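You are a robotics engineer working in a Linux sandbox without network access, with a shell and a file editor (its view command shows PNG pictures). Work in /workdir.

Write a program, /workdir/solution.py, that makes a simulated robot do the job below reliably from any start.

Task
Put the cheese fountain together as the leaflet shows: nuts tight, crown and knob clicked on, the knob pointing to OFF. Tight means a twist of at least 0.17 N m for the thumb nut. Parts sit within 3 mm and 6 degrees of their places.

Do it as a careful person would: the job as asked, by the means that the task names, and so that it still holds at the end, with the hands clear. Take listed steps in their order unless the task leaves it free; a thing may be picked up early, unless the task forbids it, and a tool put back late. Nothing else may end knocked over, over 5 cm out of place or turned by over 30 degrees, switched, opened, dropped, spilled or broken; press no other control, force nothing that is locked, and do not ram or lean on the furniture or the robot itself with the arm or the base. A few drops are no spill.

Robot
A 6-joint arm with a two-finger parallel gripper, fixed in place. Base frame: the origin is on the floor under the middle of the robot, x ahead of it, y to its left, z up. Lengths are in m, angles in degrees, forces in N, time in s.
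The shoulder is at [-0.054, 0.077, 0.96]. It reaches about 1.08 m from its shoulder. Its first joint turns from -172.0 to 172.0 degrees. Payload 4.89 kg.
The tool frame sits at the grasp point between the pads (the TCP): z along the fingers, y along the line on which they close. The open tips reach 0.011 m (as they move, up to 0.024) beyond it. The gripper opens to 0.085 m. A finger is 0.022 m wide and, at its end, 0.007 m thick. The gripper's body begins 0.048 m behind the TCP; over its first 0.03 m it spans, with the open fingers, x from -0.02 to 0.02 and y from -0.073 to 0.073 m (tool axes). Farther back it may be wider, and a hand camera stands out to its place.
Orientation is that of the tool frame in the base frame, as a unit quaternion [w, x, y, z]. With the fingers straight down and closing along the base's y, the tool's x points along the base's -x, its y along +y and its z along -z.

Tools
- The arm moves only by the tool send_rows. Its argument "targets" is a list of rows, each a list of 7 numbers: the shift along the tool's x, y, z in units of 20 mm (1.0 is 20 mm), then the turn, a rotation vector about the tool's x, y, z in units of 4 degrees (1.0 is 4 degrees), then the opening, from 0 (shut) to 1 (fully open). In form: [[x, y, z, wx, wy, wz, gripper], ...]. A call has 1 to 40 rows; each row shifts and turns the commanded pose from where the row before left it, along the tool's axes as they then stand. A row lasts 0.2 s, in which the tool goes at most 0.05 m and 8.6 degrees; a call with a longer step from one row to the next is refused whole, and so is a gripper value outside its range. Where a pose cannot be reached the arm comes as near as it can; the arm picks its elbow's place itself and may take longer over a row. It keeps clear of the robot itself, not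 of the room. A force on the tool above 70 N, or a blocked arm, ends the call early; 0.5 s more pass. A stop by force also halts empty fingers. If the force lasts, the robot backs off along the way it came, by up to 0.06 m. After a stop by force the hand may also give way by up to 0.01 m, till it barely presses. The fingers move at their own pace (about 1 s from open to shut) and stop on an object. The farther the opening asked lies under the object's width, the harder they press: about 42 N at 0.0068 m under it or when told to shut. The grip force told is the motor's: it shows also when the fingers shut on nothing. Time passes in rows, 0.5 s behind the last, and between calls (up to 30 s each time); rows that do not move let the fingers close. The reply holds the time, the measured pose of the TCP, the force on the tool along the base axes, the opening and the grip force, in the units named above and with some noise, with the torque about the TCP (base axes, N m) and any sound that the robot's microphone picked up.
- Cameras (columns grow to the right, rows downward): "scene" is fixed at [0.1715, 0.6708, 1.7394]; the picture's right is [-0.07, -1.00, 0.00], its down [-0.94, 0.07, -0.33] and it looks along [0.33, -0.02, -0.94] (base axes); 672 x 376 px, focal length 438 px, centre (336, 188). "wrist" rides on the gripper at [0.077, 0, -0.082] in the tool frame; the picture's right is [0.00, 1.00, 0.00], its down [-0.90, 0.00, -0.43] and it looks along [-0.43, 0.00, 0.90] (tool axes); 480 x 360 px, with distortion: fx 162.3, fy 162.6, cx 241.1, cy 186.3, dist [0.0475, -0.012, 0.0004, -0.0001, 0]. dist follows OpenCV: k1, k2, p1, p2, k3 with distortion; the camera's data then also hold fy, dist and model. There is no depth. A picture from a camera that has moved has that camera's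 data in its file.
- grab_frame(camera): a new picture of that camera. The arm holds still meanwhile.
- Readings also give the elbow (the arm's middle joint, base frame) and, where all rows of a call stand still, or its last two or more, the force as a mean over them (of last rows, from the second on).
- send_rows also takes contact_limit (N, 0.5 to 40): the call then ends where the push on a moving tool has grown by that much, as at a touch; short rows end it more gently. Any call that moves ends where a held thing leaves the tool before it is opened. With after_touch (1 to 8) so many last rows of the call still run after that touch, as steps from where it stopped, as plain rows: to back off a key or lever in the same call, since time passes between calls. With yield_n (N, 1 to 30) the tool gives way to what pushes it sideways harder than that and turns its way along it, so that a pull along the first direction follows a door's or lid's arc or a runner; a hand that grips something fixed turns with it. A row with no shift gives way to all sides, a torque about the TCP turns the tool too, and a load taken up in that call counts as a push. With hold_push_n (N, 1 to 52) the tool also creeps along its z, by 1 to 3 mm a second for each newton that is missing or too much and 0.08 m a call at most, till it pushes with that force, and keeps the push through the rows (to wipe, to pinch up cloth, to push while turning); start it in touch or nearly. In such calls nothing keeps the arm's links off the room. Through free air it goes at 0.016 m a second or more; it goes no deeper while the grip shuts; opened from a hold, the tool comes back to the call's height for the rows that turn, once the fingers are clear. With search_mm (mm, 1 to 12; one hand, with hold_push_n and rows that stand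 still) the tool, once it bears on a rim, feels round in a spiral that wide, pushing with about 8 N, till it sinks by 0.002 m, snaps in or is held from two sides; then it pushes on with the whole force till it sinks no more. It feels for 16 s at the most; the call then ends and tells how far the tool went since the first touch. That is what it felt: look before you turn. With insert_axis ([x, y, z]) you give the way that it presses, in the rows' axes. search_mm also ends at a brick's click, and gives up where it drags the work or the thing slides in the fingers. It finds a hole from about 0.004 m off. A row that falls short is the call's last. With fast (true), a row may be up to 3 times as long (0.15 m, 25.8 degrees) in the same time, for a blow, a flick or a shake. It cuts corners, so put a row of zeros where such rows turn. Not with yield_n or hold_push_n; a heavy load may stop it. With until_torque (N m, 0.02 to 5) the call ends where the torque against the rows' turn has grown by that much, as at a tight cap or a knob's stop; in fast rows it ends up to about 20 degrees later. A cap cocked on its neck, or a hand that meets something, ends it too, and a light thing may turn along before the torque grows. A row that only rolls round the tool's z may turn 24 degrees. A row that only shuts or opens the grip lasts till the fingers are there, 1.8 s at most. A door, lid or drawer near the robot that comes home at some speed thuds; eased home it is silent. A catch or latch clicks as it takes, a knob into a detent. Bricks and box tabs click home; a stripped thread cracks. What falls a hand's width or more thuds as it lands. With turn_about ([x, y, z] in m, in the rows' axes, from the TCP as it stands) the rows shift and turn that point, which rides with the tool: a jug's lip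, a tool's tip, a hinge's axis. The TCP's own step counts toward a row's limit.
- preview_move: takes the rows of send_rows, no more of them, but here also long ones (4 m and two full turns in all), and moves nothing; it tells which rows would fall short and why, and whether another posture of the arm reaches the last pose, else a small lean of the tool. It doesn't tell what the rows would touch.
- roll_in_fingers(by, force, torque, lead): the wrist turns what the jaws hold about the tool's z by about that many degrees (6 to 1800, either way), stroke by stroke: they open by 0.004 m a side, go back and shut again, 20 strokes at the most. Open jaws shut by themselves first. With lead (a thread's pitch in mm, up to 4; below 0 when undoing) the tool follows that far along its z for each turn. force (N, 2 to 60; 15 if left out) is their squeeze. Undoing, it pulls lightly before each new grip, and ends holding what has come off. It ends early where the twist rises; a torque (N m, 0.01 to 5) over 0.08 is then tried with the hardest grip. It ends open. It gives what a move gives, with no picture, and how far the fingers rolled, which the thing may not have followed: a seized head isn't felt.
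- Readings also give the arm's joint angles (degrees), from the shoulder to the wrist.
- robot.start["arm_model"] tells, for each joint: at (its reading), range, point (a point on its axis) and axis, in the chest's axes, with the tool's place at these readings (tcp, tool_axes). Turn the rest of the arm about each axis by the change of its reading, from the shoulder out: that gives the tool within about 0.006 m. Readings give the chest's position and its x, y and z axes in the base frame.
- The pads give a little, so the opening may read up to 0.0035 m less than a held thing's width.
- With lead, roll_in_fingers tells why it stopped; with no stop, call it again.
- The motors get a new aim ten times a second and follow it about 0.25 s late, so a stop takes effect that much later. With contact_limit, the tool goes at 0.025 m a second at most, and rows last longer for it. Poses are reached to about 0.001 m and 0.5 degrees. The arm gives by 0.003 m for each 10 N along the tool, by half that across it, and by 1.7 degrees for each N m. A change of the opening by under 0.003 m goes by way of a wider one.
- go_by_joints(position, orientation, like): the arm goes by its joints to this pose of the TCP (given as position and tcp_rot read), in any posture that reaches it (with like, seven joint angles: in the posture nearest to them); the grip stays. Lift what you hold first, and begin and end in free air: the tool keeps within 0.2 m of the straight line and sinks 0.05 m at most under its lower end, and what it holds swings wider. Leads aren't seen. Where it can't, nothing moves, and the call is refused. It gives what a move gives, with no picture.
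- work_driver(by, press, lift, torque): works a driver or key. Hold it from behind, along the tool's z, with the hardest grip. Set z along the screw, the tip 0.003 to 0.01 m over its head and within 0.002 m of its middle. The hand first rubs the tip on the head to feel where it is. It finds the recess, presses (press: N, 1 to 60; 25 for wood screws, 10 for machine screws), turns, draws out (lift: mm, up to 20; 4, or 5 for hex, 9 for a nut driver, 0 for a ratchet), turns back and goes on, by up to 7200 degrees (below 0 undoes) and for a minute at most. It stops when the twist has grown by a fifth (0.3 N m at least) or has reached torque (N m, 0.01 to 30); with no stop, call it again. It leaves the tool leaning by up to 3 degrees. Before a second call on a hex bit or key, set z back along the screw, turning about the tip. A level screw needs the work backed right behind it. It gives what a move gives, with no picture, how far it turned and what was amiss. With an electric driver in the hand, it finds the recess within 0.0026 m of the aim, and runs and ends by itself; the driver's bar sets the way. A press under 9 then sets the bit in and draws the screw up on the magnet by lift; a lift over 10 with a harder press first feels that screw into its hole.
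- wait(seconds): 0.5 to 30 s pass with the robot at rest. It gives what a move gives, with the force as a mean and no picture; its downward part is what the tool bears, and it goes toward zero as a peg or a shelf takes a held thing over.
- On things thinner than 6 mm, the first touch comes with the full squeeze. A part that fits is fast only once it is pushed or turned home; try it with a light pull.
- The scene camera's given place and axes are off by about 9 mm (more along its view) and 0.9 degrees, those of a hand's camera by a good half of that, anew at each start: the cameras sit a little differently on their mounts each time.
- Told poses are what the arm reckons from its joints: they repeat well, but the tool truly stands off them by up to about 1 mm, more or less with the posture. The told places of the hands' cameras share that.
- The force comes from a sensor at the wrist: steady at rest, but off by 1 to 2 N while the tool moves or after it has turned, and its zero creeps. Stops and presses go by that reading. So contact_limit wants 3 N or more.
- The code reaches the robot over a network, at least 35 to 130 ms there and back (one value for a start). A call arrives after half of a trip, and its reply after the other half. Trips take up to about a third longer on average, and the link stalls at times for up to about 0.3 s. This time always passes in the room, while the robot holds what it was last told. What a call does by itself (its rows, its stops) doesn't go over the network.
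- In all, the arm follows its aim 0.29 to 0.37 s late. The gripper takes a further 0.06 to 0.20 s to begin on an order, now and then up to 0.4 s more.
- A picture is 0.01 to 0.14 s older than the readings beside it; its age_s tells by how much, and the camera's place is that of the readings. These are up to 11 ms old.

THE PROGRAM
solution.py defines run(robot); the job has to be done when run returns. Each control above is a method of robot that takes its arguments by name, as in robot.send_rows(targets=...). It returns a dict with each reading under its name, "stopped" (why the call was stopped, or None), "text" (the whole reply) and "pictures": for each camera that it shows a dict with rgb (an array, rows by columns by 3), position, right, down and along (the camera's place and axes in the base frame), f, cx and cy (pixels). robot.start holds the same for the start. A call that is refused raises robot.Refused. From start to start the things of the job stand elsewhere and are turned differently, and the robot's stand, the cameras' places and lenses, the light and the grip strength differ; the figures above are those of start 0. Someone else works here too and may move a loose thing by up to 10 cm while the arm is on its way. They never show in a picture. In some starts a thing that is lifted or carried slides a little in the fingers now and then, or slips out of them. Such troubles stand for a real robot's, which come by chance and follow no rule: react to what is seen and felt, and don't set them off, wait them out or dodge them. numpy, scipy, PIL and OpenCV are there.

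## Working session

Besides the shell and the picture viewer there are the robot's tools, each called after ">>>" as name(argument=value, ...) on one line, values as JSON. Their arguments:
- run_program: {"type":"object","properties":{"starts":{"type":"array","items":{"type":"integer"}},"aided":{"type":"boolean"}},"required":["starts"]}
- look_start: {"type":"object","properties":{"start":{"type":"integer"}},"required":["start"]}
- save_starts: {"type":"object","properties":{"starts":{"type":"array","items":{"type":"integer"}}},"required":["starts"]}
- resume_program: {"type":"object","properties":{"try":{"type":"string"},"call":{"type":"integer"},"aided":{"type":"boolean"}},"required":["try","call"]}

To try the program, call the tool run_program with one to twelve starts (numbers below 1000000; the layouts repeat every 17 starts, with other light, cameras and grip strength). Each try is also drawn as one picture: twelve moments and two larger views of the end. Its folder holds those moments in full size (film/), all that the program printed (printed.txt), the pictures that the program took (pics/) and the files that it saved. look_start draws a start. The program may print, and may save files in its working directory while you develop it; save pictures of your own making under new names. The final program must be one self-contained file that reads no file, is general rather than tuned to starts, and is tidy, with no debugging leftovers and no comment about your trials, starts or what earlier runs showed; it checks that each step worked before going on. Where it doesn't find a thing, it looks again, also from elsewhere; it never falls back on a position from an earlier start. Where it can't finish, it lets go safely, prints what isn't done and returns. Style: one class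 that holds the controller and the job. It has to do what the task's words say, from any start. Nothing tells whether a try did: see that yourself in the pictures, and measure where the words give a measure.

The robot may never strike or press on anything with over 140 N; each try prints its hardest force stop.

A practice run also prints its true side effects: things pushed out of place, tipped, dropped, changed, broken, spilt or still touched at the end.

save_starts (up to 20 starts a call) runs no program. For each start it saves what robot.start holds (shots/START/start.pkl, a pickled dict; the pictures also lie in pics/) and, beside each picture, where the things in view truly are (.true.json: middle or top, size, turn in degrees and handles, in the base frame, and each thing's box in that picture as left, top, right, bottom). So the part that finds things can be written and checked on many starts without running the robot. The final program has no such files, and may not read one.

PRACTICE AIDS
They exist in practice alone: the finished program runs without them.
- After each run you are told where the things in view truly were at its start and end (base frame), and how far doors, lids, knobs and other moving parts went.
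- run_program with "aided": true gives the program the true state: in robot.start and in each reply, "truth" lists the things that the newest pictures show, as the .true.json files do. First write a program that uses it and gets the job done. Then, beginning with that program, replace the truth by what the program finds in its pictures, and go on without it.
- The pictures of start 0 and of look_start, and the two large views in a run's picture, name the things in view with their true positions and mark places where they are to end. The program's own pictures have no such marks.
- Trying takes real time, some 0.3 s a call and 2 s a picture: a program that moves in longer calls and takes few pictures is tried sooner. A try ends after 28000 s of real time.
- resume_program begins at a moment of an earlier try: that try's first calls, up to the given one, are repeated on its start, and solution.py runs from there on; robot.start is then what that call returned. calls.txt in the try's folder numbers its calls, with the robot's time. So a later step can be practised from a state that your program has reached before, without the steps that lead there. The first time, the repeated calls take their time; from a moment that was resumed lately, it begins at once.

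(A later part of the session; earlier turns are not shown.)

```bash
cd /workdir/dev; sed -n 288,462p p6_job.py
```

```text
        form, others = shape_of(name), self.others()
        poses = [shifted(self.seat_of(name), up * UP) for up in np.arange(0, SEATS[name].entry + 0.004, 0.002)]
        return settled(name, max(poses, key=lambda at: match(form, at, views, others)), views, others)

    def look_closely(self, name, at):
        """Pictures of a part from three sides, as near as there is room for."""
        self.things[name], views = at, []
        middle, balls = middle_of(shape_of(name), at), hand_balls(FULL_OPENING)
        try:
            for yaw in bearing_of(middle - ARM_AXIS) + np.array([-110, 0, 100]):
                low = pose(middle + shape_of(name).size * UP - 0.015 * heading(yaw), hand_axes(yaw, 8))
                tools = [within_reach(shifted(low, up * UP)) for up in np.arange(0.04, 0.3, 0.02)]
                free = [tool for tool in tools if reachable(tool) and self.clearance([tool], balls) > 0.03]
                if free:
                    self.travel(free[0])
                    views.append(self.look())
        finally:
            del self.things[name]
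        return views

    def confirm(self, name, views):
        """Measures a loose part anew and tells whether it is still there."""
        at, looks, others = self.things[name], kind_of(name), self.others(name)
        if name == "auger" and "rest" in self.things and np.linalg.norm(at.place - self.things["rest"].place) < 0.015:
            looks, others = "auger on its rest", self.others(name, "rest")
        lean = 2 * (tilt_of(at) > UPRIGHT)
        slack = (3, 3, 0.3 + lean, lean, lean, 3 * (name == "tower"))
        at = with_spin(name, fit(SHAPES[looks], at, views, slack, others), views)
        seen = at.score > 0.75 * least_score(name)
        if seen:
            self.things[name] = at
        return seen

    # ------------------------------------------------------------ measuring

    def see_held(self, view):
        """Measures how the part sits in the fingers, and whether it has slid or swung in them."""
        form, first, spin = shape_of(self.held), self.part(), float(len(shape_of(self.held).lines) > 0)
        about = pose(carried_by(self.tool, self.hold.pads), turn(yaw_of(self.tool) * UP))
        steady = fit(form, first, [view], (0.5, 0.3, 0.5, 0.3, 1.5, spin), about=about)
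        shifts, guesses = grid(0.015, 0.0015)[:, [0, 2, 1]] @ about.axes.T, []
        for angle in np.linspace(-36, 36, 13 if form.size < 0.05 else 37):
            at = swung(first, angle * self.tool.axes[:, 1], about.place)
            scores = sweep(form, at, [view], shifts, 1.0) - oddness(shifts, angle) / 2
            guesses.append((scores.max(), shifted(at, shifts[scores.argmax()])))
        steady.score += 0.05
        fits = [steady]
        for _, at in sorted(guesses, key=lambda guess: -guess[0])[:4]:
            at = fit(form, at, [view], (1, 0.3, 2, 0.3, 2, spin), about=about)
            shift = joined(at, seen_from(first, about)).place - about.place
            at.score -= oddness(shift, tilt_of(seen_from(first, at)))
            fits.append(at)
        self.in_hand = seen_from(self.tool, best_of(fits))

    def see_fountain(self, views):
        """Measures the base anew, with all that is on it, and tells how well it matches."""
        at = fit(assembly(self.done), self.things["base"], views, (1.5, 1.5, 0.1, 0, 0, 0.7),
                 self.others("base", *self.done))
        if at.score > FAINT:
            self.set_base(at)
        return at.score

    def set_base(self, at):
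        self.things["base"] = at
        self.things.update({name: self.seat_of(name) for name in self.done})

    def seat_of(self, name):
        return joined(self.things["base"], pose(SEATS[name].offset))

    def see_work(self, name, views):
        """Adds a picture and measures the held part and its seat, going by the tower for those that sit round it."""
        views.append(self.look())
        self.see_held(views[-1])
        seen = self.see_fountain(views) > FAINT
        if seen and "tier" in name:
            old = self.things["tower"]
            new = fit(SHAPES["tower"], old, views, (0.5, 0.5, 0, 0, 0, 0), self.others("tower"))
            self.set_base(shifted(self.things["base"], new.place - old.place))
        return seen

    # ------------------------------------------------------------ picking up and putting down

    def part(self):
        return joined(self.tool, self.in_hand)

    def tool_at(self, at):
        """The tool's pose that puts the held part at a pose."""
        return joined(at, seen_from(self.in_hand, pose(np.zeros(3))))

    def merit(self, name, tool, one, back=None):
        """How well a pose of the tool suits a hold on a part, and the way back from it; -inf where there is no room."""
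        path = [joined(tool, pose(share * (one.back if back is None else back))) for share in np.linspace(0, 1, 4)]
        if not (reachable(path[0]) and reachable(path[-1])):
            return -np.inf
        room = self.clearance(path, np.vstack([hand_balls(one.opening), hand_balls(one.width)]), name).min() / MM
        aside = abs(wrap(yaw_of(tool) - bearing_of(tool.place - ARM_AXIS)))
        return min(room - 8, 0) + min(room - 20, 0) / 6 - (aside / 60) ** 2 if room > 2 else -np.inf

    def holds(self, name, at, rise):
        """The merit of each hold (yaw against the part, pitch) on an upright part that there is room for."""
        merits = {}
        for yaw, (rank, pitch) in product(range(0, 360, 6), enumerate(GRIPS[kind_of(name)].pitches)):
            one = hold(name, yaw, pitch)
            merits[yaw, pitch] = self.merit(name, joined(at, one), one, rise * one.axes[2]) - rank
        return {key: merit for key, merit in merits.items() if merit > -np.inf}

    def plan_grasp(self, name):
        """The best hold, if any, and by how much the part has to be turned on the table before it can go to its seat."""
        at = self.things[name]
        here = self.holds(name, at, GRIPS[kind_of(name)].rise) if tilt_of(at) < UPRIGHT else {}
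        plans = [(merit, key, 0) for key, merit in here.items()]
        if name in PERIODS and here:
            there, period = self.holds(name, self.seat_of(name), SEATS[name].entry + APPROACH), PERIODS[name]

            def onward(spin):
                return [(merit + there[turned, pitch], (yaw, pitch), 0) for (yaw, pitch), merit in here.items()
                        for turned in range((yaw - spin) % period, 360, period) if (turned, pitch) in there]

            plans, balls = onward(0), small_balls(SHAPES[name].skin)
            for spin in range(-120, 121, 12):
                after = onward(spin)
                if after and self.gaps(placed(balls, spun(at, spin)), name).min() > 0.006:
                    plans += [(merit + here[(yaw + spin) % 360, pitch] + max(after)[0] - 1, (yaw, pitch), spin)
                              for (yaw, pitch), merit in here.items() if ((yaw + spin) % 360, pitch) in here]
        if not plans:
            return None, 0
        _, key, spin = max(plans)
        return hold(name, *key), spin

    def free_spots(self, name):
        """The places on the table round the fountain that have most room."""
        spots = carried_by(self.room, np.array(box(np.arange(-0.17, 0.1, 0.02), np.arange(-0.28, 0.25, 0.02), [0])))
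        room, best = self.gaps(small_balls(spots + 0.02 * UP), name), []
        for _ in range(6):
            best.append(spots[room.argmax()])
            room[np.linalg.norm(spots - best[-1], axis=1) < 0.07] = -1
        return best

    def plan_setting_down(self, name, one, least):
        """A free place for a part in a hold, as near to upright as the hand can get it; None if there is none."""
        form, spots = shape_of(name), self.free_spots(name)
        for tilt in range(least, least + 16, 5):
            plans = []
            for spot, yaw in product(spots, range(0, 360, 20)):
                at = resting(form, turn(yaw * UP) @ leaning(one, tilt), spot + RELEASE_HEIGHT * UP)
                room = self.gaps(small_balls(carried_by(at, form.skin)), name).min()
                if room > 0.015:
                    plans.append((self.merit(name, joined(at, one), one) + 100 * min(room, 0.06), at))
            merit, at = max(plans, key=lambda plan: plan[0], default=(-np.inf, None))
            if merit > -np.inf:
                return at
        return None

    def plan_righting(self, name):
        """A hold on a part that has fallen over or is hemmed in, in which it can be set down more nearly upright."""
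        at, plans = self.things[name], []
        level = bearing_of(at.axes[2])
        for pinch in pinch_holds(name):
            least, balls = least_tilt(name, pinch), hand_balls(pinch.opening)
            for yaw in range(0, 360, 12) if least < max(tilt_of(at) - 45, 1) else ():
                one = moved_hold(pinch, swung(pinch, (level + yaw) * UP, np.zeros(3)))
                tool = joined(at, one)
                if tilt_of(tool) > 110 and (placed(balls, tool)[:, 2] - balls[:, 3]).min() > self.room.place[2]:
                    awkward = least / 3 + abs(one.pads[0]) / 0.007 + ((180 - tilt_of(tool)) / 40) ** 2
                    plans.append((self.merit(name, tool, one) - awkward - ((180 - tilt_of(one)) / 60) ** 2, least, one))
        for merit, least, one in sorted(plans, key=lambda plan: -plan[0])[:25]:
            if merit > -np.inf and self.plan_setting_down(name, one, least):
                return one
        raise RuntimeError("the hand has no room to take it")

    def fetch(self, name):
        """Picks a part up in a hold that also suits its seat, setting it down anew first where that is needed."""
        for attempt in range(5):
            if name not in self.things:
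                raise RuntimeError("it is nowhere to be seen")
```

```bash
cd /workdir/dev; cat p3_parts.py; cat T; cat L; ./T 023 | cut -c1-220 | head -120
```

```text
# ---------------------------------------------------------------- the kit

TABLE_HEIGHT = 0.74
REST_HEIGHT = 9 * MM
BOWL_RADIUS = 109 * MM
BOWL_FLOOR = 71.5 * MM
UPRIGHT = 6
THREAD_LEAD = 1 * MM
THREAD_LENGTH = 6 * MM


def tier_shape(skirt, waist, collar, foot, top):
    profile = [(skirt, 0), waist, (collar, foot), (collar, top), (collar - 4.1, top), (collar - 4.1, top - 15)]
    return shape(lathe(profile, (0, 2, 3, 4, 5), (0, 1, 2)))


def box(*ranges):
    return [(x, y, z) for x in ranges[0] for y in ranges[1] for z in ranges[2]]


FLIGHT = [13.9 * heading(360 / 14 * height) + height * UP for height in np.arange(34, 152.5, 0.7)]
BOARD = [(0, 210, 4), (150.5, 210, 264.5), (150.5, -210, 264.5), (0, -210, 4), (0, 210, 4)]

SHAPES = {
    "base": shape(
        lathe([(0, 70.6), (85.9, 70.7), (107.9, 98.6), (108.7, 95.6), (89, 66.5), (79.5, 66.4), (86.6, 0)],
              (1, 2, 3), (3, 5)),
        lathe([(3.95, 70.7), (3.95, 88.7), (2.2, 90.7)], (0, 2), (0,)),
        *[lathe([(2.9, 70.7), (2.9, 83.5), (1.6, 85.5)], (0, 2), (0,), (0, side * 56)) for side in (-1, 1)],
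        lathe([(2.5, 38.6), (2.5, 50), (0, 50)], (1,), (0,), (-132.2, 0)),
        lines=[[(-95, 34.6, 38.6), (-156.7, 34.6, 38.6), (-156.7, 34.6, 3.3), (-156.7, -34.6, 3.3),
                (-156.7, -34.6, 38.6), (-95, -34.6, 38.6)]],
        block=box((-156.7, -80), (-34.6, 34.6), (0, 38.6))),
    "auger": shape(lathe([(13.7, 0), (13.7, 25.5), (12, 26), (12, 142), (5.6, 148), (5.6, 156.2), (2.85, 156.2),
                          (2.85, 178), (1.4, 181), (0, 181)], (0, 5, 8), (0, 6, 7)), lines=[FLIGHT]),
    "auger on its rest": shape(lathe([(27.5, -9), (27.7, -3), (13.7, -2.9), (13.7, 0), (13.7, 25.5), (13, 153),
                                      (3, 156), (3, 181)], (0, 1, 3), (0, 3))),
    "rest": shape(lathe([(27.5, 0), (27.7, 8), (4, 9), (4, 30)])),
    "tower": shape(
        lathe([(25.5, 3.3), (25.5, 63.7), (23, 63.7), (23, 101.3), (20.5, 101.3), (20.5, 135), (18.2, 135),
               (18.2, 168.1), (14.1, 168.1), (14.1, 0)], (0, 1, 3, 5, 7, 8), (0, 2, 4, 6)),
        *[lathe([(3.5, 0), (3.5, 3.3)], (1,), (), (0, side * 56)) for side in (-1, 1)],
        lines=[[(27, 70, 3.3), (27, -70, 3.3), (-27, -70, 3.3), (-27, 70, 3.3), (27, 70, 3.3)]],
        block=box((-27, 27), (-70, 70), (0, 3.3))),
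    "nut": shape(lathe([(6.8, 0), (6.8, 8.3), (12.3, 8.3), (12.3, 22.1), (2.9, 22.1), (2.9, 0)],
                       (0, 2, 3, 4), (0, 2))),
    "large tier": tier_shape(67.7, (51.7, 16.7), 27.5, 25.8, 37.3),
    "medium tier": tier_shape(53.8, (42.5, 13.6), 25, 21.8, 33.3),
    "small tier": tier_shape(42, (35.5, 10.3), 22.5, 18.5, 30),
    "crown": shape(lathe([(22.2, 0), (22.2, 12), (28.5, 26.3), (25.7, 26.6), (19.3, 13.4), (14, 13.4), (14, 11.4)],
                         (0, 2, 3, 4, 5), (0, 1))),
    "bearing": shape(lathe([(12, 0), (12, 8.6), (17.3, 8.6), (17.3, 11.4), (7.6, 11.4), (7.6, 34.1), (3.3, 34.1),
                            (3.3, 0)], (0, 2, 3, 5, 6), (0, 2, 4))),
    "knob": shape(lathe([(14.4, 0), (14.8, 16.2), (13.2, 17.9), (0, 17.9)], (0, 1, 2), (0,))),
    "cup": shape(lathe([(18.8, 0), (25.3, 66), (0, 68)], (0, 1), (0,))),
    "leaflet": shape(lines=[BOARD], block=BOARD + box((0, 193), (-210, 210), (0,))),
}


def seat(offset, mouth, entry=None):
    """Where a part belongs on the base, and how far above that place its close fit begins
    and it first overlaps the fountain (mm)."""
    return SimpleNamespace(offset=np.array(offset) * MM, mouth=mouth * MM, entry=(entry or mouth) * MM)


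SEATS = {
    "auger": seat((0, 0, 69.8), 21),
    "tower": seat((0, 0, 69.8), 17, 178),
    "nut 1": seat((0, -56, 73), 13),
    "nut 2": seat((0, 56, 73), 13),
    "large tier": seat((0, 0, 110.5), 38, 140),
    "medium tier": seat((0, 0, 152.2), 34, 98),
    "small tier": seat((0, 0, 189), 33, 61),
    "crown": seat((0, 0, 227.6), 11, 24),
    "bearing": seat((0, 0, 233.3), 18),
    "knob": seat((-133.7, 0, 40.2), 10),
}
PERIODS = {"tower": 180, "knob": 360}
SNAP_FITS = ("crown", "knob")
RED_PARTS = ("bearing", "knob")

# The tilts at which a part lies when it has fallen over, each with a turn about its own axis.
FALLEN = {
    "auger": [(90, 0), (90, 120), (90, 240)],
    "tower": [(93, 0), (107, 90)],
    "nut": [(56, 0), (90, 0), (180, 0)],
    "large tier": [(135, 0), (180, 0)],
    "medium tier": [(128, 0), (180, 0)],
    "small tier": [(118, 0), (180, 0)],
    "crown": [(77, 0), (180, 0)],
    "bearing": [(58, 0), (113, 0), (180, 0)],
    "knob": [(90, 0), (180, 0)],
}


def kind_of(name):
    return name.rstrip("0123456789 ")


def shape_of(name):
    return SHAPES[kind_of(name)]


def footprint(name):
    """The radius that the round body of a thing takes up on the table."""
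    return max(radius for radius, height in shape_of(name).lathes[0].profile if height < 0.04)


def assembly(names):
    """The base with these parts on their seats, as one shape."""
    lathes, lines = list(SHAPES["base"].lathes), list(SHAPES["base"].lines / MM)
    for name in names:
        x, y, z = SEATS[name].offset / MM
        lathes += [lathe(body.profile / MM + [0, z], body.rings, body.sides, body.at[:2] / MM + [x, y])
                   for body in shape_of(name).lathes]
        if name == "tower":
            lines += list(SHAPES[name].lines / MM + [x, y, z])
    form = shape(*lathes, lines=lines)
    form.faces = SHAPES["base"].faces
    return form


def resting(form, axes, spot):
    """The pose of a shape with these axes that has its middle over a spot and its lowest point level with it."""
    return pose(spot - axes @ form.middle * [1, 1, 0] - (form.skin @ axes[2]).min() * UP, axes)


def ways_to_lie(name):
    """The axes in which a part can come to rest on a level surface."""
    for tilt, spin in [(0, 0), *FALLEN[kind_of(name)]]:
        step = np.degrees(0.007 / shape_of(name).size) if tilt % 180 or name in ("auger", "tower") else 360
        for yaw in np.arange(0, 360, step):
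            yield turn(yaw * UP) @ turn([0, tilt, 0]) @ turn(spin * UP)
#!/bin/bash
for d in /workdir/runs/$1_*; do echo "-- $(basename $d)"; W=140 /workdir/dev/L $(basename $d) | grep -E '^(TIP|STRAY|RIGHT|ERROR|SLID| TRUE)' | grep -vE 'fountain base|auger rest' | sed -E "s/\('[^']* (s0\.[0-9]*)'/\1/; s/array//; s/ yaw [-0-9.]*//; s/ \[0\.7[0-9]*,0\.[0-9]*\]$//; s/ TRUE [a-z ]*/T/; s/[()]//g" | awk '!s[$0]++' | cut -c1-70 | paste -sd'|' | sed 's/|TIPPED/\nTIPPED/g' | cut -c1-700; done
#!/bin/bash
# L run [from-pattern [to-pattern]]
d=/workdir/runs/$1; [ -d $d ] || d=$(ls -d /workdir/runs/$1* | head -1)
sed -e 's/<experiment//; s/  */ /g; s/\[ /[/g; s/ \]/]/g; s/, /,/g; s/contact_limit/cl/; s/stopped in row/row/' $d/log.txt | if [ -n "$2" ]; then sed -n "/$2/,/${3:-NOEND}/p"; else cat; fi | cut -c1-${W:-200}
-- 023_start1
T[0.482,0.687,0.9] tilt 0 [0.81,0.991]|T[0.607,0.434,0.757] tilt 0|T[0.483,0.688,0.894] tilt 0 [0.81,0.978]
TIPPED nut 1|ERROR nut 1 it slipped out of the fingers|T[0.522,0.648,0.83] tilt 0 [0.819,0.841]|STRAY nut 1 s0.60,0,[522.,649.,830.]|T[0.513,0.396,0.751] tilt 0|T[0.522,0.648,0.824] tilt 0 [0.813,0.835]
TIPPED nut 2|ERROR nut 2 it slipped out of the fingers|T[0.443,0.727,0.83] tilt 0 [0.819,0.841]|STRAY nut 2 s0.61,0,[442.,728.,829.]|T[0.441,0.728,0.824] tilt 0 [0.813,0.835]|T[0.521,0.649,0.824] tilt 0 [0.813,0.835]
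TIPPED large tier|ERROR large tier it slipped out of the fingers|T[0.481,0.69,0.869] tilt 0 [0.85,0.887]|STRAY large tier s0.51,0,[481.,691.,869.]
TIPPED medium tier|ERROR medium tier it slipped out of the fingers|T[0.481,0.689,0.909] tilt 0 [0.892,0.925]|STRAY medium tier s0.53,136,[542.,684.,771.]|ERROR medium tier the hand has no room to take it|STRAY medium tie
-- 023_start12
T[0.543,0.638,0.9] tilt 0 [0.81,0.991]|T[0.728,0.49,0.757] tilt 0
TIPPED tower|ERROR tower it slipped out of the fingers|T[0.538,0.632,0.91] tilt 6 [0.823,0.996]|STRAY tower s0.50,6,[538.,632.,911.]|T[0.544,0.639,0.894] tilt 0 [0.81,0.978]
TIPPED nut 1|ERROR nut 1 it slipped out of the fingers|T[0.581,0.597,0.83] tilt 0 [0.819,0.841]|STRAY nut 1 s0.57,0,[580.,597.,831.]|T[0.561,0.359,0.751] tilt 0|T[0.58,0.596,0.824] tilt 0 [0.813,0.835]
TIPPED nut 2|ERROR nut 2 it slipped out of the fingers|T[0.507,0.681,0.83] tilt 0 [0.819,0.841]|STRAY nut 2 s0.57,0,[507.,681.,831.]|T[0.504,0.681,0.824] tilt 0 [0.813,0.835]|T[0.579,0.597,0.824] tilt 0 [0.813,0.835]
TIPPED large tier|ERROR large tier it slipped out of the fingers|T[0.542,0.64,0.868] tilt 0 [0.85,0.887]|STRAY large tier s0.52,0,[542.,640.,870.]
TIPPED medium tier|ERROR medium tier it slipped out of the fingers|T[0.542,0.639,0.909] tilt 0 [0.892,0.926]|STRAY medium tier s0.48,128,[606.,654.,773.]|ERROR medium tier the hand has no room to take it|STRAY medium tie
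-- 023_start13
TIPPED auger|ERROR auger it slipped out of the fingers|T[0.482,0.687,0.901] tilt 0 [0.81,0.991]|STRAY auger s0.23,0,[482.,687.,902.]|T[0.482,0.687,0.9] tilt 0 [0.81,0.991]|T[0.579,0.394,0.757] tilt 0
TIPPED tower|ERROR tower it slipped out of the fingers|T[0.483,0.687,0.91] tilt 0 [0.826,0.994]|STRAY tower s0.55,0,[482.,687.,910.]|T[0.483,0.688,0.894] tilt 0 [0.81,0.978]
TIPPED nut 1|ERROR nut 1 it slipped out of the fingers|T[0.522,0.648,0.83] tilt 0 [0.819,0.841]|STRAY nut 1 s0.59,0,[522.,648.,831.]|T[0.51,0.455,0.751] tilt 0|T[0.522,0.648,0.824] tilt 0 [0.813,0.835]
TIPPED nut 2|ERROR nut 2 it slipped out of the fingers|T[0.443,0.727,0.83] tilt 0 [0.819,0.841]|STRAY nut 2 s0.58,0,[442.,727.,830.]|T[0.52,0.649,0.824] tilt 0 [0.813,0.835]|T[0.44,0.728,0.824] tilt 0 [0.813,0.835]
TIPPED large tier|ERROR large tier it slipped out of the fingers|T[0.481,0.69,0.868] tilt 0 [0.85,0.887]|STRAY large tier s0.50,0,[481.,689.,870.]
TIPPED medium tier|ERROR medium tier it slipped out of the fingers|T[0.481,0.689,0.909] tilt 0 [0.892,0.925]|STRAY medium tier s0.51,136,[541.,688.,773.]|ERROR medium tier the hand has no room to take it|STRAY medium tie
-- 023_start15
TIPPED auger|ERROR auger it slipped out of the fingers|T[0.482,0.688,0.901] tilt 0 [0.81,0.991]|T[0.734,0.681,0.757] tilt 0|STRAY auger s0.24,0,[482.,687.,901.]|T[0.482,0.688,0.9] tilt 0 [0.81,0.991]
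TIPPED tower|ERROR tower it slipped out of the fingers|T[0.484,0.688,0.91] tilt 0 [0.826,0.994]|STRAY tower s0.50,0,[483.,687.,910.]|T[0.483,0.687,0.894] tilt 0 [0.81,0.978]
TIPPED nut 1|ERROR nut 1 it slipped out of the fingers|T[0.522,0.648,0.83] tilt 0 [0.819,0.841]|STRAY nut 1 s0.54,0,[521.,647.,830.]|T[0.485,0.407,0.751] tilt 0|T[0.522,0.647,0.824] tilt 0 [0.813,0.835]
TIPPED nut 2|ERROR nut 2 it slipped out of the fingers|T[0.443,0.727,0.83] tilt 0 [0.819,0.841]|STRAY nut 2 s0.58,0,[443.,726.,830.]|T[0.521,0.648,0.824] tilt 0 [0.813,0.835]|T[0.44,0.726,0.824] tilt 0 [0.813,0.835]
TIPPED large tier|ERROR large tier it slipped out of the fingers|T[0.481,0.687,0.869] tilt 0 [0.85,0.887]|STRAY large tier s0.49,0,[481.,686.,870.]
TIPPED medium tier|ERROR medium tier it slipped out of the fingers|T[0.481,0.687,0.909] tilt 0 [0.892,0.925]|STRAY medium tier s0.52,137,[541.,682.,773.]|ERROR medium tier the hand has no room to take it|STRAY medium tie
TIPPED small tier|ERROR small tier it slipped out of the fingers|T[0.481,0.686,0.973] tilt 25 [0.939,1.008]|STRAY small tier s0.39,118,[891.,597.,772.]|ERROR small tier the hand has no room to take it|STRAY small tier s0
-- 023_start5
T[0.447,0.657,0.9] tilt 0 [0.81,0.991]|T[0.558,0.411,0.757] tilt 0|ERROR tower it slipped out of the fingers|T[0.788,0.624,0.824] tilt 0|STRAY tower s0.53,0,[787.,624.,824.]|T[0.447,0.658,0.894] tilt 0 [0.81,0.978]
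TIPPED nut 1|ERROR nut 1 it slipped out of the fingers|T[0.487,0.618,0.83] tilt 0 [0.819,0.841]|T[0.611,0.578,0.751] tilt 0|STRAY nut 1 s0.58,0,[488.,619.,831.]|T[0.487,0.618,0.824] tilt 0 [0.813,0.835]
TIPPED nut 2|ERROR nut 2 it slipped out of the fingers|T[0.407,0.696,0.83] tilt 0 [0.819,0.841]|STRAY nut 2 s0.55,0,[406.,696.,830.]|T[0.486,0.62,0.824] tilt 0 [0.813,0.835]|T[0.403,0.695,0.824] tilt 0 [0.813,0.835]
TIPPED large tier|ERROR large tier it slipped out of the fingers|T[0.444,0.658,0.869] tilt 0 [0.85,0.887]|STRAY large tier s0.51,0,[444.,658.,870.]
TIPPED medium tier|ERROR medium tier it slipped out of the fingers|T[0.444,0.658,0.909] tilt 0 [0.892,0.925]|STRAY medium tier s0.43,131,[509.,670.,772.]|ERROR medium tier the hand has no room to take it|STRAY medium tie
-- 023_start9
TIPPED auger|ERROR auger it slipped out of the fingers|T[0.482,0.687,0.901] tilt 0 [0.81,0.991]|STRAY auger s0.26,0,[482.,687.,901.]|T[0.482,0.687,0.9] tilt 0 [0.81,0.991]|T[0.539,0.363,0.757] tilt 0
TIPPED tower|ERROR tower it slipped out of the fingers|T[0.483,0.687,0.894] tilt 0 [0.81,0.978]|STRAY tower s0.49,0,[483.,686.,894.]
TIPPED nut 1|ERROR nut 1 it slipped out of the fingers|T[0.522,0.648,0.83] tilt 0 [0.819,0.841]|T[0.395,0.475,0.751] tilt 0|STRAY nut 1 s0.58,0,[522.,648.,830.]|T[0.522,0.648,0.824] tilt 0 [0.813,0.835]
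TIPPED nut 2|ERROR nut 2 it slipped out of the fingers|T[0.443,0.727,0.83] tilt 0 [0.819,0.841]|STRAY nut 2 s0.54,0,[443.,726.,830.]|T[0.521,0.649,0.824] tilt 0 [0.813,0.835]|T[0.44,0.727,0.824] tilt 0 [0.813,0.835]
TIPPED large tier|ERROR large tier it slipped out of the fingers|T[0.48,0.689,0.869] tilt 0 [0.85,0.888]|STRAY large tier s0.50,0,[480.,688.,869.]
TIPPED medium tier|ERROR medium tier it slipped out of the fingers|T[0.48,0.689,0.909] tilt 0 [0.892,0.925]|STRAY medium tier s0.50,133,[545.,688.,772.]|ERROR medium tier the hand has no room to take it|STRAY medium tier
```

```bash
cd /workdir/dev; cat p1_vision.py p2_edges.py
```

```text
"""Puts the cheese fountain together in the order of its leaflet.

Lengths are in metres and angles in degrees. Parts are found by fitting the edges of
their known shapes to pictures; the hand camera is calibrated anew in every run.
"""
import re
from functools import lru_cache, partial
from itertools import product
from types import SimpleNamespace

import cv2
import numpy as np
from scipy.ndimage import gaussian_filter1d
from scipy.optimize import least_squares
from scipy.sparse import coo_matrix
from scipy.sparse.csgraph import connected_components
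from scipy.spatial import ConvexHull
from scipy.spatial.transform import Rotation

MM = 0.001
UP = np.array([0.0, 0.0, 1.0])


# ---------------------------------------------------------------- geometry

def unit(v):
    return v / (np.linalg.norm(v, axis=-1, keepdims=True) + 1e-12)


def turn(vector):
    """Rotation matrix of a rotation vector."""
    return Rotation.from_rotvec(vector, degrees=True).as_matrix()


def turn_vector(matrix):
    return Rotation.from_matrix(matrix).as_rotvec(degrees=True)


def heading(yaw):
    return np.array([np.cos(np.radians(yaw)), np.sin(np.radians(yaw)), 0.0])


def spokes(count):
    angles = np.linspace(0, 2 * np.pi, count, endpoint=False)
    return np.c_[np.cos(angles), np.sin(angles), np.zeros(count)]


def bearing_of(vector):
    return float(np.degrees(np.arctan2(vector[1], vector[0])))


def wrap(angle, period=360.0):
    return (angle + period / 2) % period - period / 2


def pose(place, axes=np.eye(3)):
    return SimpleNamespace(place=np.array(place, float), axes=axes)


def shifted(at, by):
    return pose(at.place + by, at.axes)


def swung(at, vector, pivot):
    return pose(pivot + turn(vector) @ (at.place - pivot), turn(vector) @ at.axes)


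def spun(at, angle):
    """A pose turned about its own z."""
    return pose(at.place, at.axes @ turn(angle * UP))


def joined(frame, at):
    """A pose that is given in a frame, in that frame's own surroundings."""
    return pose(frame.place + frame.axes @ at.place, frame.axes @ at.axes)


def carried_by(frame, points):
    return frame.place + points @ frame.axes.T


def seen_from(frame, at):
    return pose((at.place - frame.place) @ frame.axes, frame.axes.T @ at.axes)


def drawn_toward(at, goal, distance, angle):
    """A pose, moved until it is within a distance and an angle of a goal."""
    shift, swing = at.place - goal.place, turn_vector(at.axes @ goal.axes.T)
    return pose(goal.place + unit(shift) * min(np.linalg.norm(shift), distance),
                turn(unit(swing) * min(np.linalg.norm(swing), angle)) @ goal.axes)


def tilt_of(at):
    return float(np.degrees(np.arccos(np.clip(at.axes[2, 2], -1, 1))))


def yaw_of(at):
    return bearing_of(at.axes[:, 1]) - 90


# ---------------------------------------------------------------- pictures

def make_view(picture, correction=np.zeros(6)):
    """A picture with its camera, moved by a correction (mm and degrees, camera axes)."""
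    axes = np.array([picture["right"], picture["down"], picture["along"]], float).T
    axes = Rotation.from_matrix(axes).as_matrix()
    rgb = np.ascontiguousarray(picture["rgb"], np.uint8)
    view = SimpleNamespace(
        rgb=rgb, told_place=np.array(picture["position"], float), told_axes=axes,
        focal=np.array([picture["f"], picture.get("fy", picture["f"])], float),
        centre=np.array([picture["cx"], picture["cy"]], float) - 0.5,
        dist=np.array(picture.get("dist", np.zeros(5)), float),
        tone=cv2.GaussianBlur(np.log(rgb.astype(np.float32) + 40), (0, 0), 0.6),
        clear=np.ones(rgb.shape[:2], np.float32), carried=[])
    correct_view(view, correction)
    return view


def correct_view(view, correction):
    view.place = view.told_place + view.told_axes @ correction[:3] * MM
    view.axes = view.told_axes @ turn(correction[3:])


def project(view, points):
    """Pixels of points; those that the lens cannot show land far outside the picture."""
    local = (points - view.place) @ view.axes
    depth = np.maximum(local[..., 2], 1e-4)
    x, y = local[..., 0] / depth, local[..., 1] / depth
    r2 = np.minimum(x * x + y * y, 4.0)
    k1, k2, p1, p2, k3 = view.dist
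    gain = 1 + r2 * (k1 + r2 * (k2 + r2 * k3))
    shear = 2 * (p1 * np.clip(y, -2, 2) + p2 * np.clip(x, -2, 2))
    flat = np.stack([x * (gain + shear) + p2 * r2, y * (gain + shear) + p1 * r2], -1)
    return np.clip(flat * view.focal + view.centre, -9000, 9000)


def camera_rays(view, pixels):
    lens = np.array([[view.focal[0], 0, view.centre[0]], [0, view.focal[1], view.centre[1]], [0, 0, 1]])
    pixels = np.asarray(pixels, float).reshape(-1, 1, 2)
    flat = cv2.undistortPointsIter(pixels, lens, view.dist, None, None, (3, 20, 1e-9))[:, 0]
    return np.c_[flat, np.ones(len(flat))]


def on_level(view, pixels, height):
    rays = camera_rays(view, pixels) @ view.axes.T
    return view.place + rays * (height - view.place[2]) / rays[:, 2:]


def sample(image, pixels, kind=cv2.INTER_LINEAR):
    """Values of an image at a two-dimensional array of pixels; zero outside it."""
    return cv2.remap(image, pixels.astype(np.float32), None, kind)


# ---------------------------------------------------------------- shapes and their edges

def lathe(profile, rings=(), sides=(), at=(0, 0)):
    """A turned body: (radius, height) corners in mm, and the corners and walls that show as edges."""
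    return SimpleNamespace(profile=np.array(profile, float) * MM, rings=rings, sides=sides,
                           at=np.array([*at, 0], float) * MM)


def spaced(start, end, step):
    return np.linspace(start, end, 1 + int(np.linalg.norm(end - start) / step), endpoint=False)


def shape(*lathes, lines=(), block=()):
    """A thing made of turned bodies, straight edges (chains of corners) and a convex block (its corners).

    All is given in mm, from the middle of the foot. The skin is a set of points all over the surface,
    put together from one piece for each body and one for the straight edges.
    """
    lines = np.reshape([pair for corners in lines for pair in zip(corners, corners[1:])], (-1, 2, 3)) * MM
    pieces = [np.vstack([spaced(start, end, 0.012) for start, end in lines])] if len(lines) else []
    for body in lathes:
        levels = np.vstack([spaced(*wall, 0.02) for wall in zip(body.profile, body.profile[1:])] + [body.profile[-1]])
        pieces.append(np.vstack([body.at + radius * spokes(min(24, 4 + int(radius / 0.0015))) + height * UP
                                 for radius, height in levels]))
    skin = np.vstack(pieces)
    middle = (skin.min(0) + skin.max(0)) / 2
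    return SimpleNamespace(lathes=lathes, lines=lines, pieces=pieces, skin=skin, middle=middle,
                           size=np.linalg.norm(skin - middle, axis=1).max(),
                           faces=ConvexHull(np.array(block) * MM).equations if block else np.zeros((0, 4)))


def middle_of(form, at):
    return carried_by(at, form.middle)


def lowest(form, at):
    return carried_by(at, form.skin)[:, 2].min()


def hidden(form, points, eye):
    """Which points the shape hides from the eye (all in the shape's axes)."""
    sight = eye - points
    rise = np.where(np.abs(sight[:, 2]) < 1e-6, 1e-6, sight[:, 2])
    length = np.linalg.norm(sight, axis=1)
    result = np.zeros(len(points), bool)
    for body in form.lathes:
        for (r0, z0), (r1, z1) in zip(body.profile, body.profile[1:]):
            t0, dt = (z0 - points[:, 2]) / rise, (z1 - z0) / rise
            start = (points - body.at + sight * t0[:, None])[:, :2]
            run = sight[:, :2] * dt[:, None]
            a = (run * run).sum(1) - (r1 - r0) ** 2 + 1e-18
            b = (start * run).sum(1) - r0 * (r1 - r0)
            square = b * b - a * ((start * start).sum(1) - r0 ** 2)
            for sign in (-1, 1):
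                s = (-b + sign * np.sqrt(np.abs(square))) / a
                t = t0 + s * dt
                result |= (square > 0) & (s >= 0) & (s <= 1) & (t * length > MM) & (t < 1)
    if len(form.faces):
        run = sight @ form.faces[:, :3].T + 1e-12
        t = -(points @ form.faces[:, :3].T + form.faces[:, 3] + 0.5 * MM) / run
        result |= np.where(run > 0, t, 1).min(1) > np.where(run < 0, t, 0).max(1)
    return result


def outline(form, eye, step):
    """Points and tangents of the edges that the eye sees (all in the shape's axes)."""
    points, tangents, lines = [np.zeros((0, 3))], [np.zeros((0, 3))], [form.lines]
    for body in form.lathes:
        for radius, height in body.profile[list(body.rings)]:
            ring = spokes(max(8, int(2 * np.pi * radius / step)))
            points.append(body.at + radius * ring + height * UP)
            tangents.append(ring[:, [1, 0, 2]] * [-1, 1, 0])
        toward = eye - body.at
        for wall in body.sides:
            (r0, z0), (r1, z1) = body.profile[wall:wall + 2]
            cosine = (r0 + (r1 - r0) / (z1 - z0) * (toward[2] - z0)) / np.hypot(*toward[:2])
            for sign in (-1, 1) if abs(cosine) < 1 else ():
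                spoke = heading(bearing_of(toward) + sign * np.degrees(np.arccos(cosine)))
                lines.append([[body.at + r0 * spoke + z0 * UP, body.at + r1 * spoke + z1 * UP]])
    starts, ends = np.moveaxis(np.vstack(lines), 1, 0)
    if len(starts):
        runs = ends - starts
        way = np.r_[0, np.cumsum(np.linalg.norm(np.cross(runs, unit(eye - starts - runs / 2)), axis=1))]
        share, line = np.modf(np.interp(np.arange(step / 2, way[-1], step), way, np.arange(len(way))))
        line = np.minimum(line.astype(int), len(runs) - 1)
        points.append(starts[line] + share[:, None] * runs[line])
        tangents.append(unit(runs[line]))
    points, tangents = np.vstack(points), np.vstack(tangents)
    seen = ~hidden(form, points, eye)
    return points[seen], tangents[seen]


def visible_edges(form, at, view, others, spacing):
    """Edge points and tangents of a placed shape that neither other things nor what the hand carries hide."""
    sight = middle_of(form, at) - view.place
    points, tangents = outline(form, seen_from(at, view).place, spacing * np.linalg.norm(sight) / view.focal[0])
    points, tangents = carried_by(at, points), tangents @ at.axes.T
    for other, where in [*others, *(one for one in view.carried if one[0] is not form)]:
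        toward = middle_of(other, where) - view.place
        if np.linalg.norm(toward - sight * np.clip(toward @ sight / (sight @ sight), 0, 1)) < form.size + other.size:
            seen = ~hidden(other, (points - where.place) @ where.axes, seen_from(where, view).place)
            points, tangents = points[seen], tangents[seen]
    return points, tangents


def edges_in_view(form, at, view, others=(), spacing=2.5):
    """Visible edge points of a placed shape, with their pixels and directions in the picture."""
    points, tangents = visible_edges(form, at, view, others, spacing)
    pixels = project(view, points)
    along = unit(project(view, points + 1e-4 * tangents) - pixels)
    keep = np.all((pixels > 4) & (pixels < np.array(view.rgb.shape[1::-1]) - 5), axis=1)
    if keep.any():
        keep &= sample(view.clear, pixels[None])[0] > 0.9
    return points[keep], pixels[keep], along[keep]


def grain_map(view, blur):
    """For each pixel, the doubled angle of its edge as a vector as long as the edge is distinct."""
    cache = view.__dict__.setdefault("grain", {})
    if blur not in cache:
        tone = cv2.GaussianBlur(view.tone, (0, 0), 0.6)
        gx, gy = cv2.Scharr(tone, -1, 1, 0) / 32, cv2.Scharr(tone, -1, 0, 1) / 32
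        power = (gx * gx + gy * gy).mean(2)
        grain = np.dstack([(gy * gy - gx * gx).mean(2), -2 * (gx * gy).mean(2)])
        grain /= (power + 0.3 * cv2.GaussianBlur(power, (0, 0), 1.5) + 0.018 ** 2)[..., None]
        cache[blur] = cv2.GaussianBlur(grain, (0, 0), blur)
    return cache[blur]


def agreement(view, pixels, along, blur):
    """How well the picture's edges at these pixels run in the given directions, from -1 to 1."""
    grain = sample(grain_map(view, blur), pixels)
    x, y = along[..., 0], along[..., 1]
    return grain[..., 0] * (x * x - y * y) + grain[..., 1] * 2 * x * y


def match(form, at, views, others=()):
    """Agreement of a placed shape with the pictures; edges of each direction count alike."""
    total, count = np.zeros(4), np.full(4, 3.0)
    for view in views:
        _, pixels, along = edges_in_view(form, at, view, others)
        if len(pixels):
            group = np.round(np.arctan2(along[:, 1], along[:, 0]) * 4 / np.pi).astype(int) % 4
            total += np.bincount(group, agreement(view, pixels[None], along[None], 0.5)[0], 4)
            count += np.bincount(group, None, 4)
    return np.mean(total / count)


def edge_profiles(view, pixels, along, offsets):
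    """Strength of edges met on short lines across the expected ones."""
    across = along[:, ::-1] * [1, -1]
    line = pixels[:, None] + across[:, None] * offsets[:, None]
    tone = sum(sample(view.tone, line + k * along[:, None], cv2.INTER_CUBIC) for k in (-1.2, 0, 1.2)) / 3
    slope = gaussian_filter1d(tone, 1.2, axis=1, order=1, mode="nearest") / (offsets[1] - offsets[0])
    power = (slope * slope).mean(2)
    inside = sample(view.clear, line) > 0.99
    return power * inside / (gaussian_filter1d(power, 8, axis=1) + 0.012 ** 2), across


def fit(form, at, views, slack, others=(), widths=(2.0, 1.4, 1.0, 0.7, 0.7), about=None):
    """Draws a shape onto the edges near it, in ever narrower bands (pixels).

    slack tells how far it may plausibly shift (mm) and turn, in the frame about (its own if
    left out). The result carries its match as score.
    """
    first, about, drift = at, about or at, np.zeros(6)
    stiffness = 1 / np.maximum(np.array(slack, float), 1e-3) ** 2
    offsets = np.arange(-6, 6.01, 0.25)
    at = pose(at.place, at.axes)
    for width in widths:
        strengths, levers = [], []
        for view in views:
            points, pixels, along = edges_in_view(form, at, view, others)
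            if len(points) < 4:
                continue
            strength, across = edge_profiles(view, pixels, along, offsets)
            moves = [axis * MM for axis in about.axes.T]
            moves += [np.cross(np.radians(axis), points - about.place) for axis in about.axes.T]
            levers.append(np.stack([((project(view, points + 0.1 * move) - pixels) * across).sum(1) * 10
                                    for move in moves], 1))
            strengths.append(strength)
        if not levers:
            break
        strength, lever = np.vstack(strengths), np.vstack(levers)
        change = np.zeros(6)
        for _ in range(15):
            pull = strength * np.exp(-0.5 * ((offsets - (lever @ change)[:, None]) / width) ** 2)
            mass = pull.sum(1) + 1e-9
            weighted = lever.T * mass / (mass + 8 * width)
            change = np.linalg.solve(weighted @ lever + np.diag(stiffness),
                                     weighted @ (pull @ offsets / mass) - stiffness * drift)
        drift = drift + change
        swing = turn(about.axes @ drift[3:])
        at = pose(about.place + about.axes @ drift[:3] * MM + swing @ (first.place - about.place), swing @ first.axes)
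    at.score = match(form, at, views, others)
    return at


def contrast(form, at, views, others=()):
    """How the colour inside a placed shape differs from that round it (logarithms of red, green, blue)."""
    steps = []
    for view in views:
        pixels = edges_in_view(form, at, view, others)[1]
        if len(pixels) > 8:
            inner, outer = (sample(view.tone, (pixels + share * (pixels - pixels.mean(0)))[None])[0]
                            for share in (-0.25, 0.8))
            steps.append(np.median(inner, 0) - np.median(outer, 0))
    return np.median(steps, 0) if steps else np.zeros(3)


def sweep(form, at, views, shifts, blur, others=()):
    """Match of a shape at each of many small shifts from a pose."""
    total, count = np.zeros(len(shifts)), np.full(len(shifts), 8.0)
    for view in views:
        points, tangents = visible_edges(form, at, view, others, 3)
        if len(points) < 4:
            continue
        skip = 1 + len(points) // 110
        points, tangents = points[::skip], tangents[::skip]
        along = unit(project(view, points + 1e-4 * tangents) - project(view, points))
        pixels = project(view, points + shifts[:, None])
        clear = sample(view.clear, pixels)
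        total += (agreement(view, pixels, along, blur) * clear).sum(1)
        count += 0.85 * clear.sum(1) + 0.15 * len(points)
    return total / count


def grid(half, step):
    line = np.arange(-round(half / step), round(half / step) + 1) * step
    return np.array([(x, y, 0.0) for x in line for y in line])


def search(form, at, views, radius, count=6, others=()):
    """The best places for a shape on its level within a radius, each fitted, best first."""
    tile = grid(0.03, 0.003)
    places, scores = [], []
    for middle in grid(radius, 0.063):
        if np.linalg.norm(middle) < radius + 0.03:
            places.append(at.place + middle + tile)
            scores.append(sweep(form, pose(at.place + middle, at.axes), views, tile, 1.2, others))
    places, scores, found = np.vstack(places), np.hstack(scores), []
    for _ in range(count):
        best = places[scores.argmax()]
        scores[np.linalg.norm(places - best, axis=1) < 0.008] = -1
        found.append(fit(form, pose(best, at.axes), views, (5, 5, 0, 0, 0, 0), others, (2.0, 1.2, 0.8)))
    return sorted(found, key=lambda one: -one.score)


def best_turn(form, at, views, angles, others=()):
    """The pose, turned about its own axis by the angle at which the shape matches best."""
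    return max((spun(at, angle) for angle in angles), key=lambda one: match(form, one, views, others))


def best_of(fits):
    return max(fits, key=lambda one: one.score)


def with_pointer(knob, views):
    """The red knob's pose with its x along the white bar on its top."""
    yaws, sides = np.arange(0, 360, 0.5), np.arange(-3.4, 3.5, 0.2)
    ring = spokes(len(yaws))[:, None, None]
    points = ring * np.arange(5.5, 12)[:, None] + np.cross(UP, ring) * sides[:, None, None] + 18.7 * UP
    total = 0
    for view in views:
        pixels = project(view, knob.place + points @ knob.axes.T * MM).reshape(len(yaws), -1, 2)
        green = sample(view.tone, pixels, cv2.INTER_CUBIC)[..., 1].reshape(points.shape[:3]).mean(2)
        ridge = -gaussian_filter1d(green, 5, axis=1, order=2, mode="nearest", truncate=6)
        total += (ridge * (1 - 0.03 * sides ** 2))[:, 10:-10].max(1)
    return pose(knob.place, knob.axes @ turn(yaws[total.argmax()] * UP))
```

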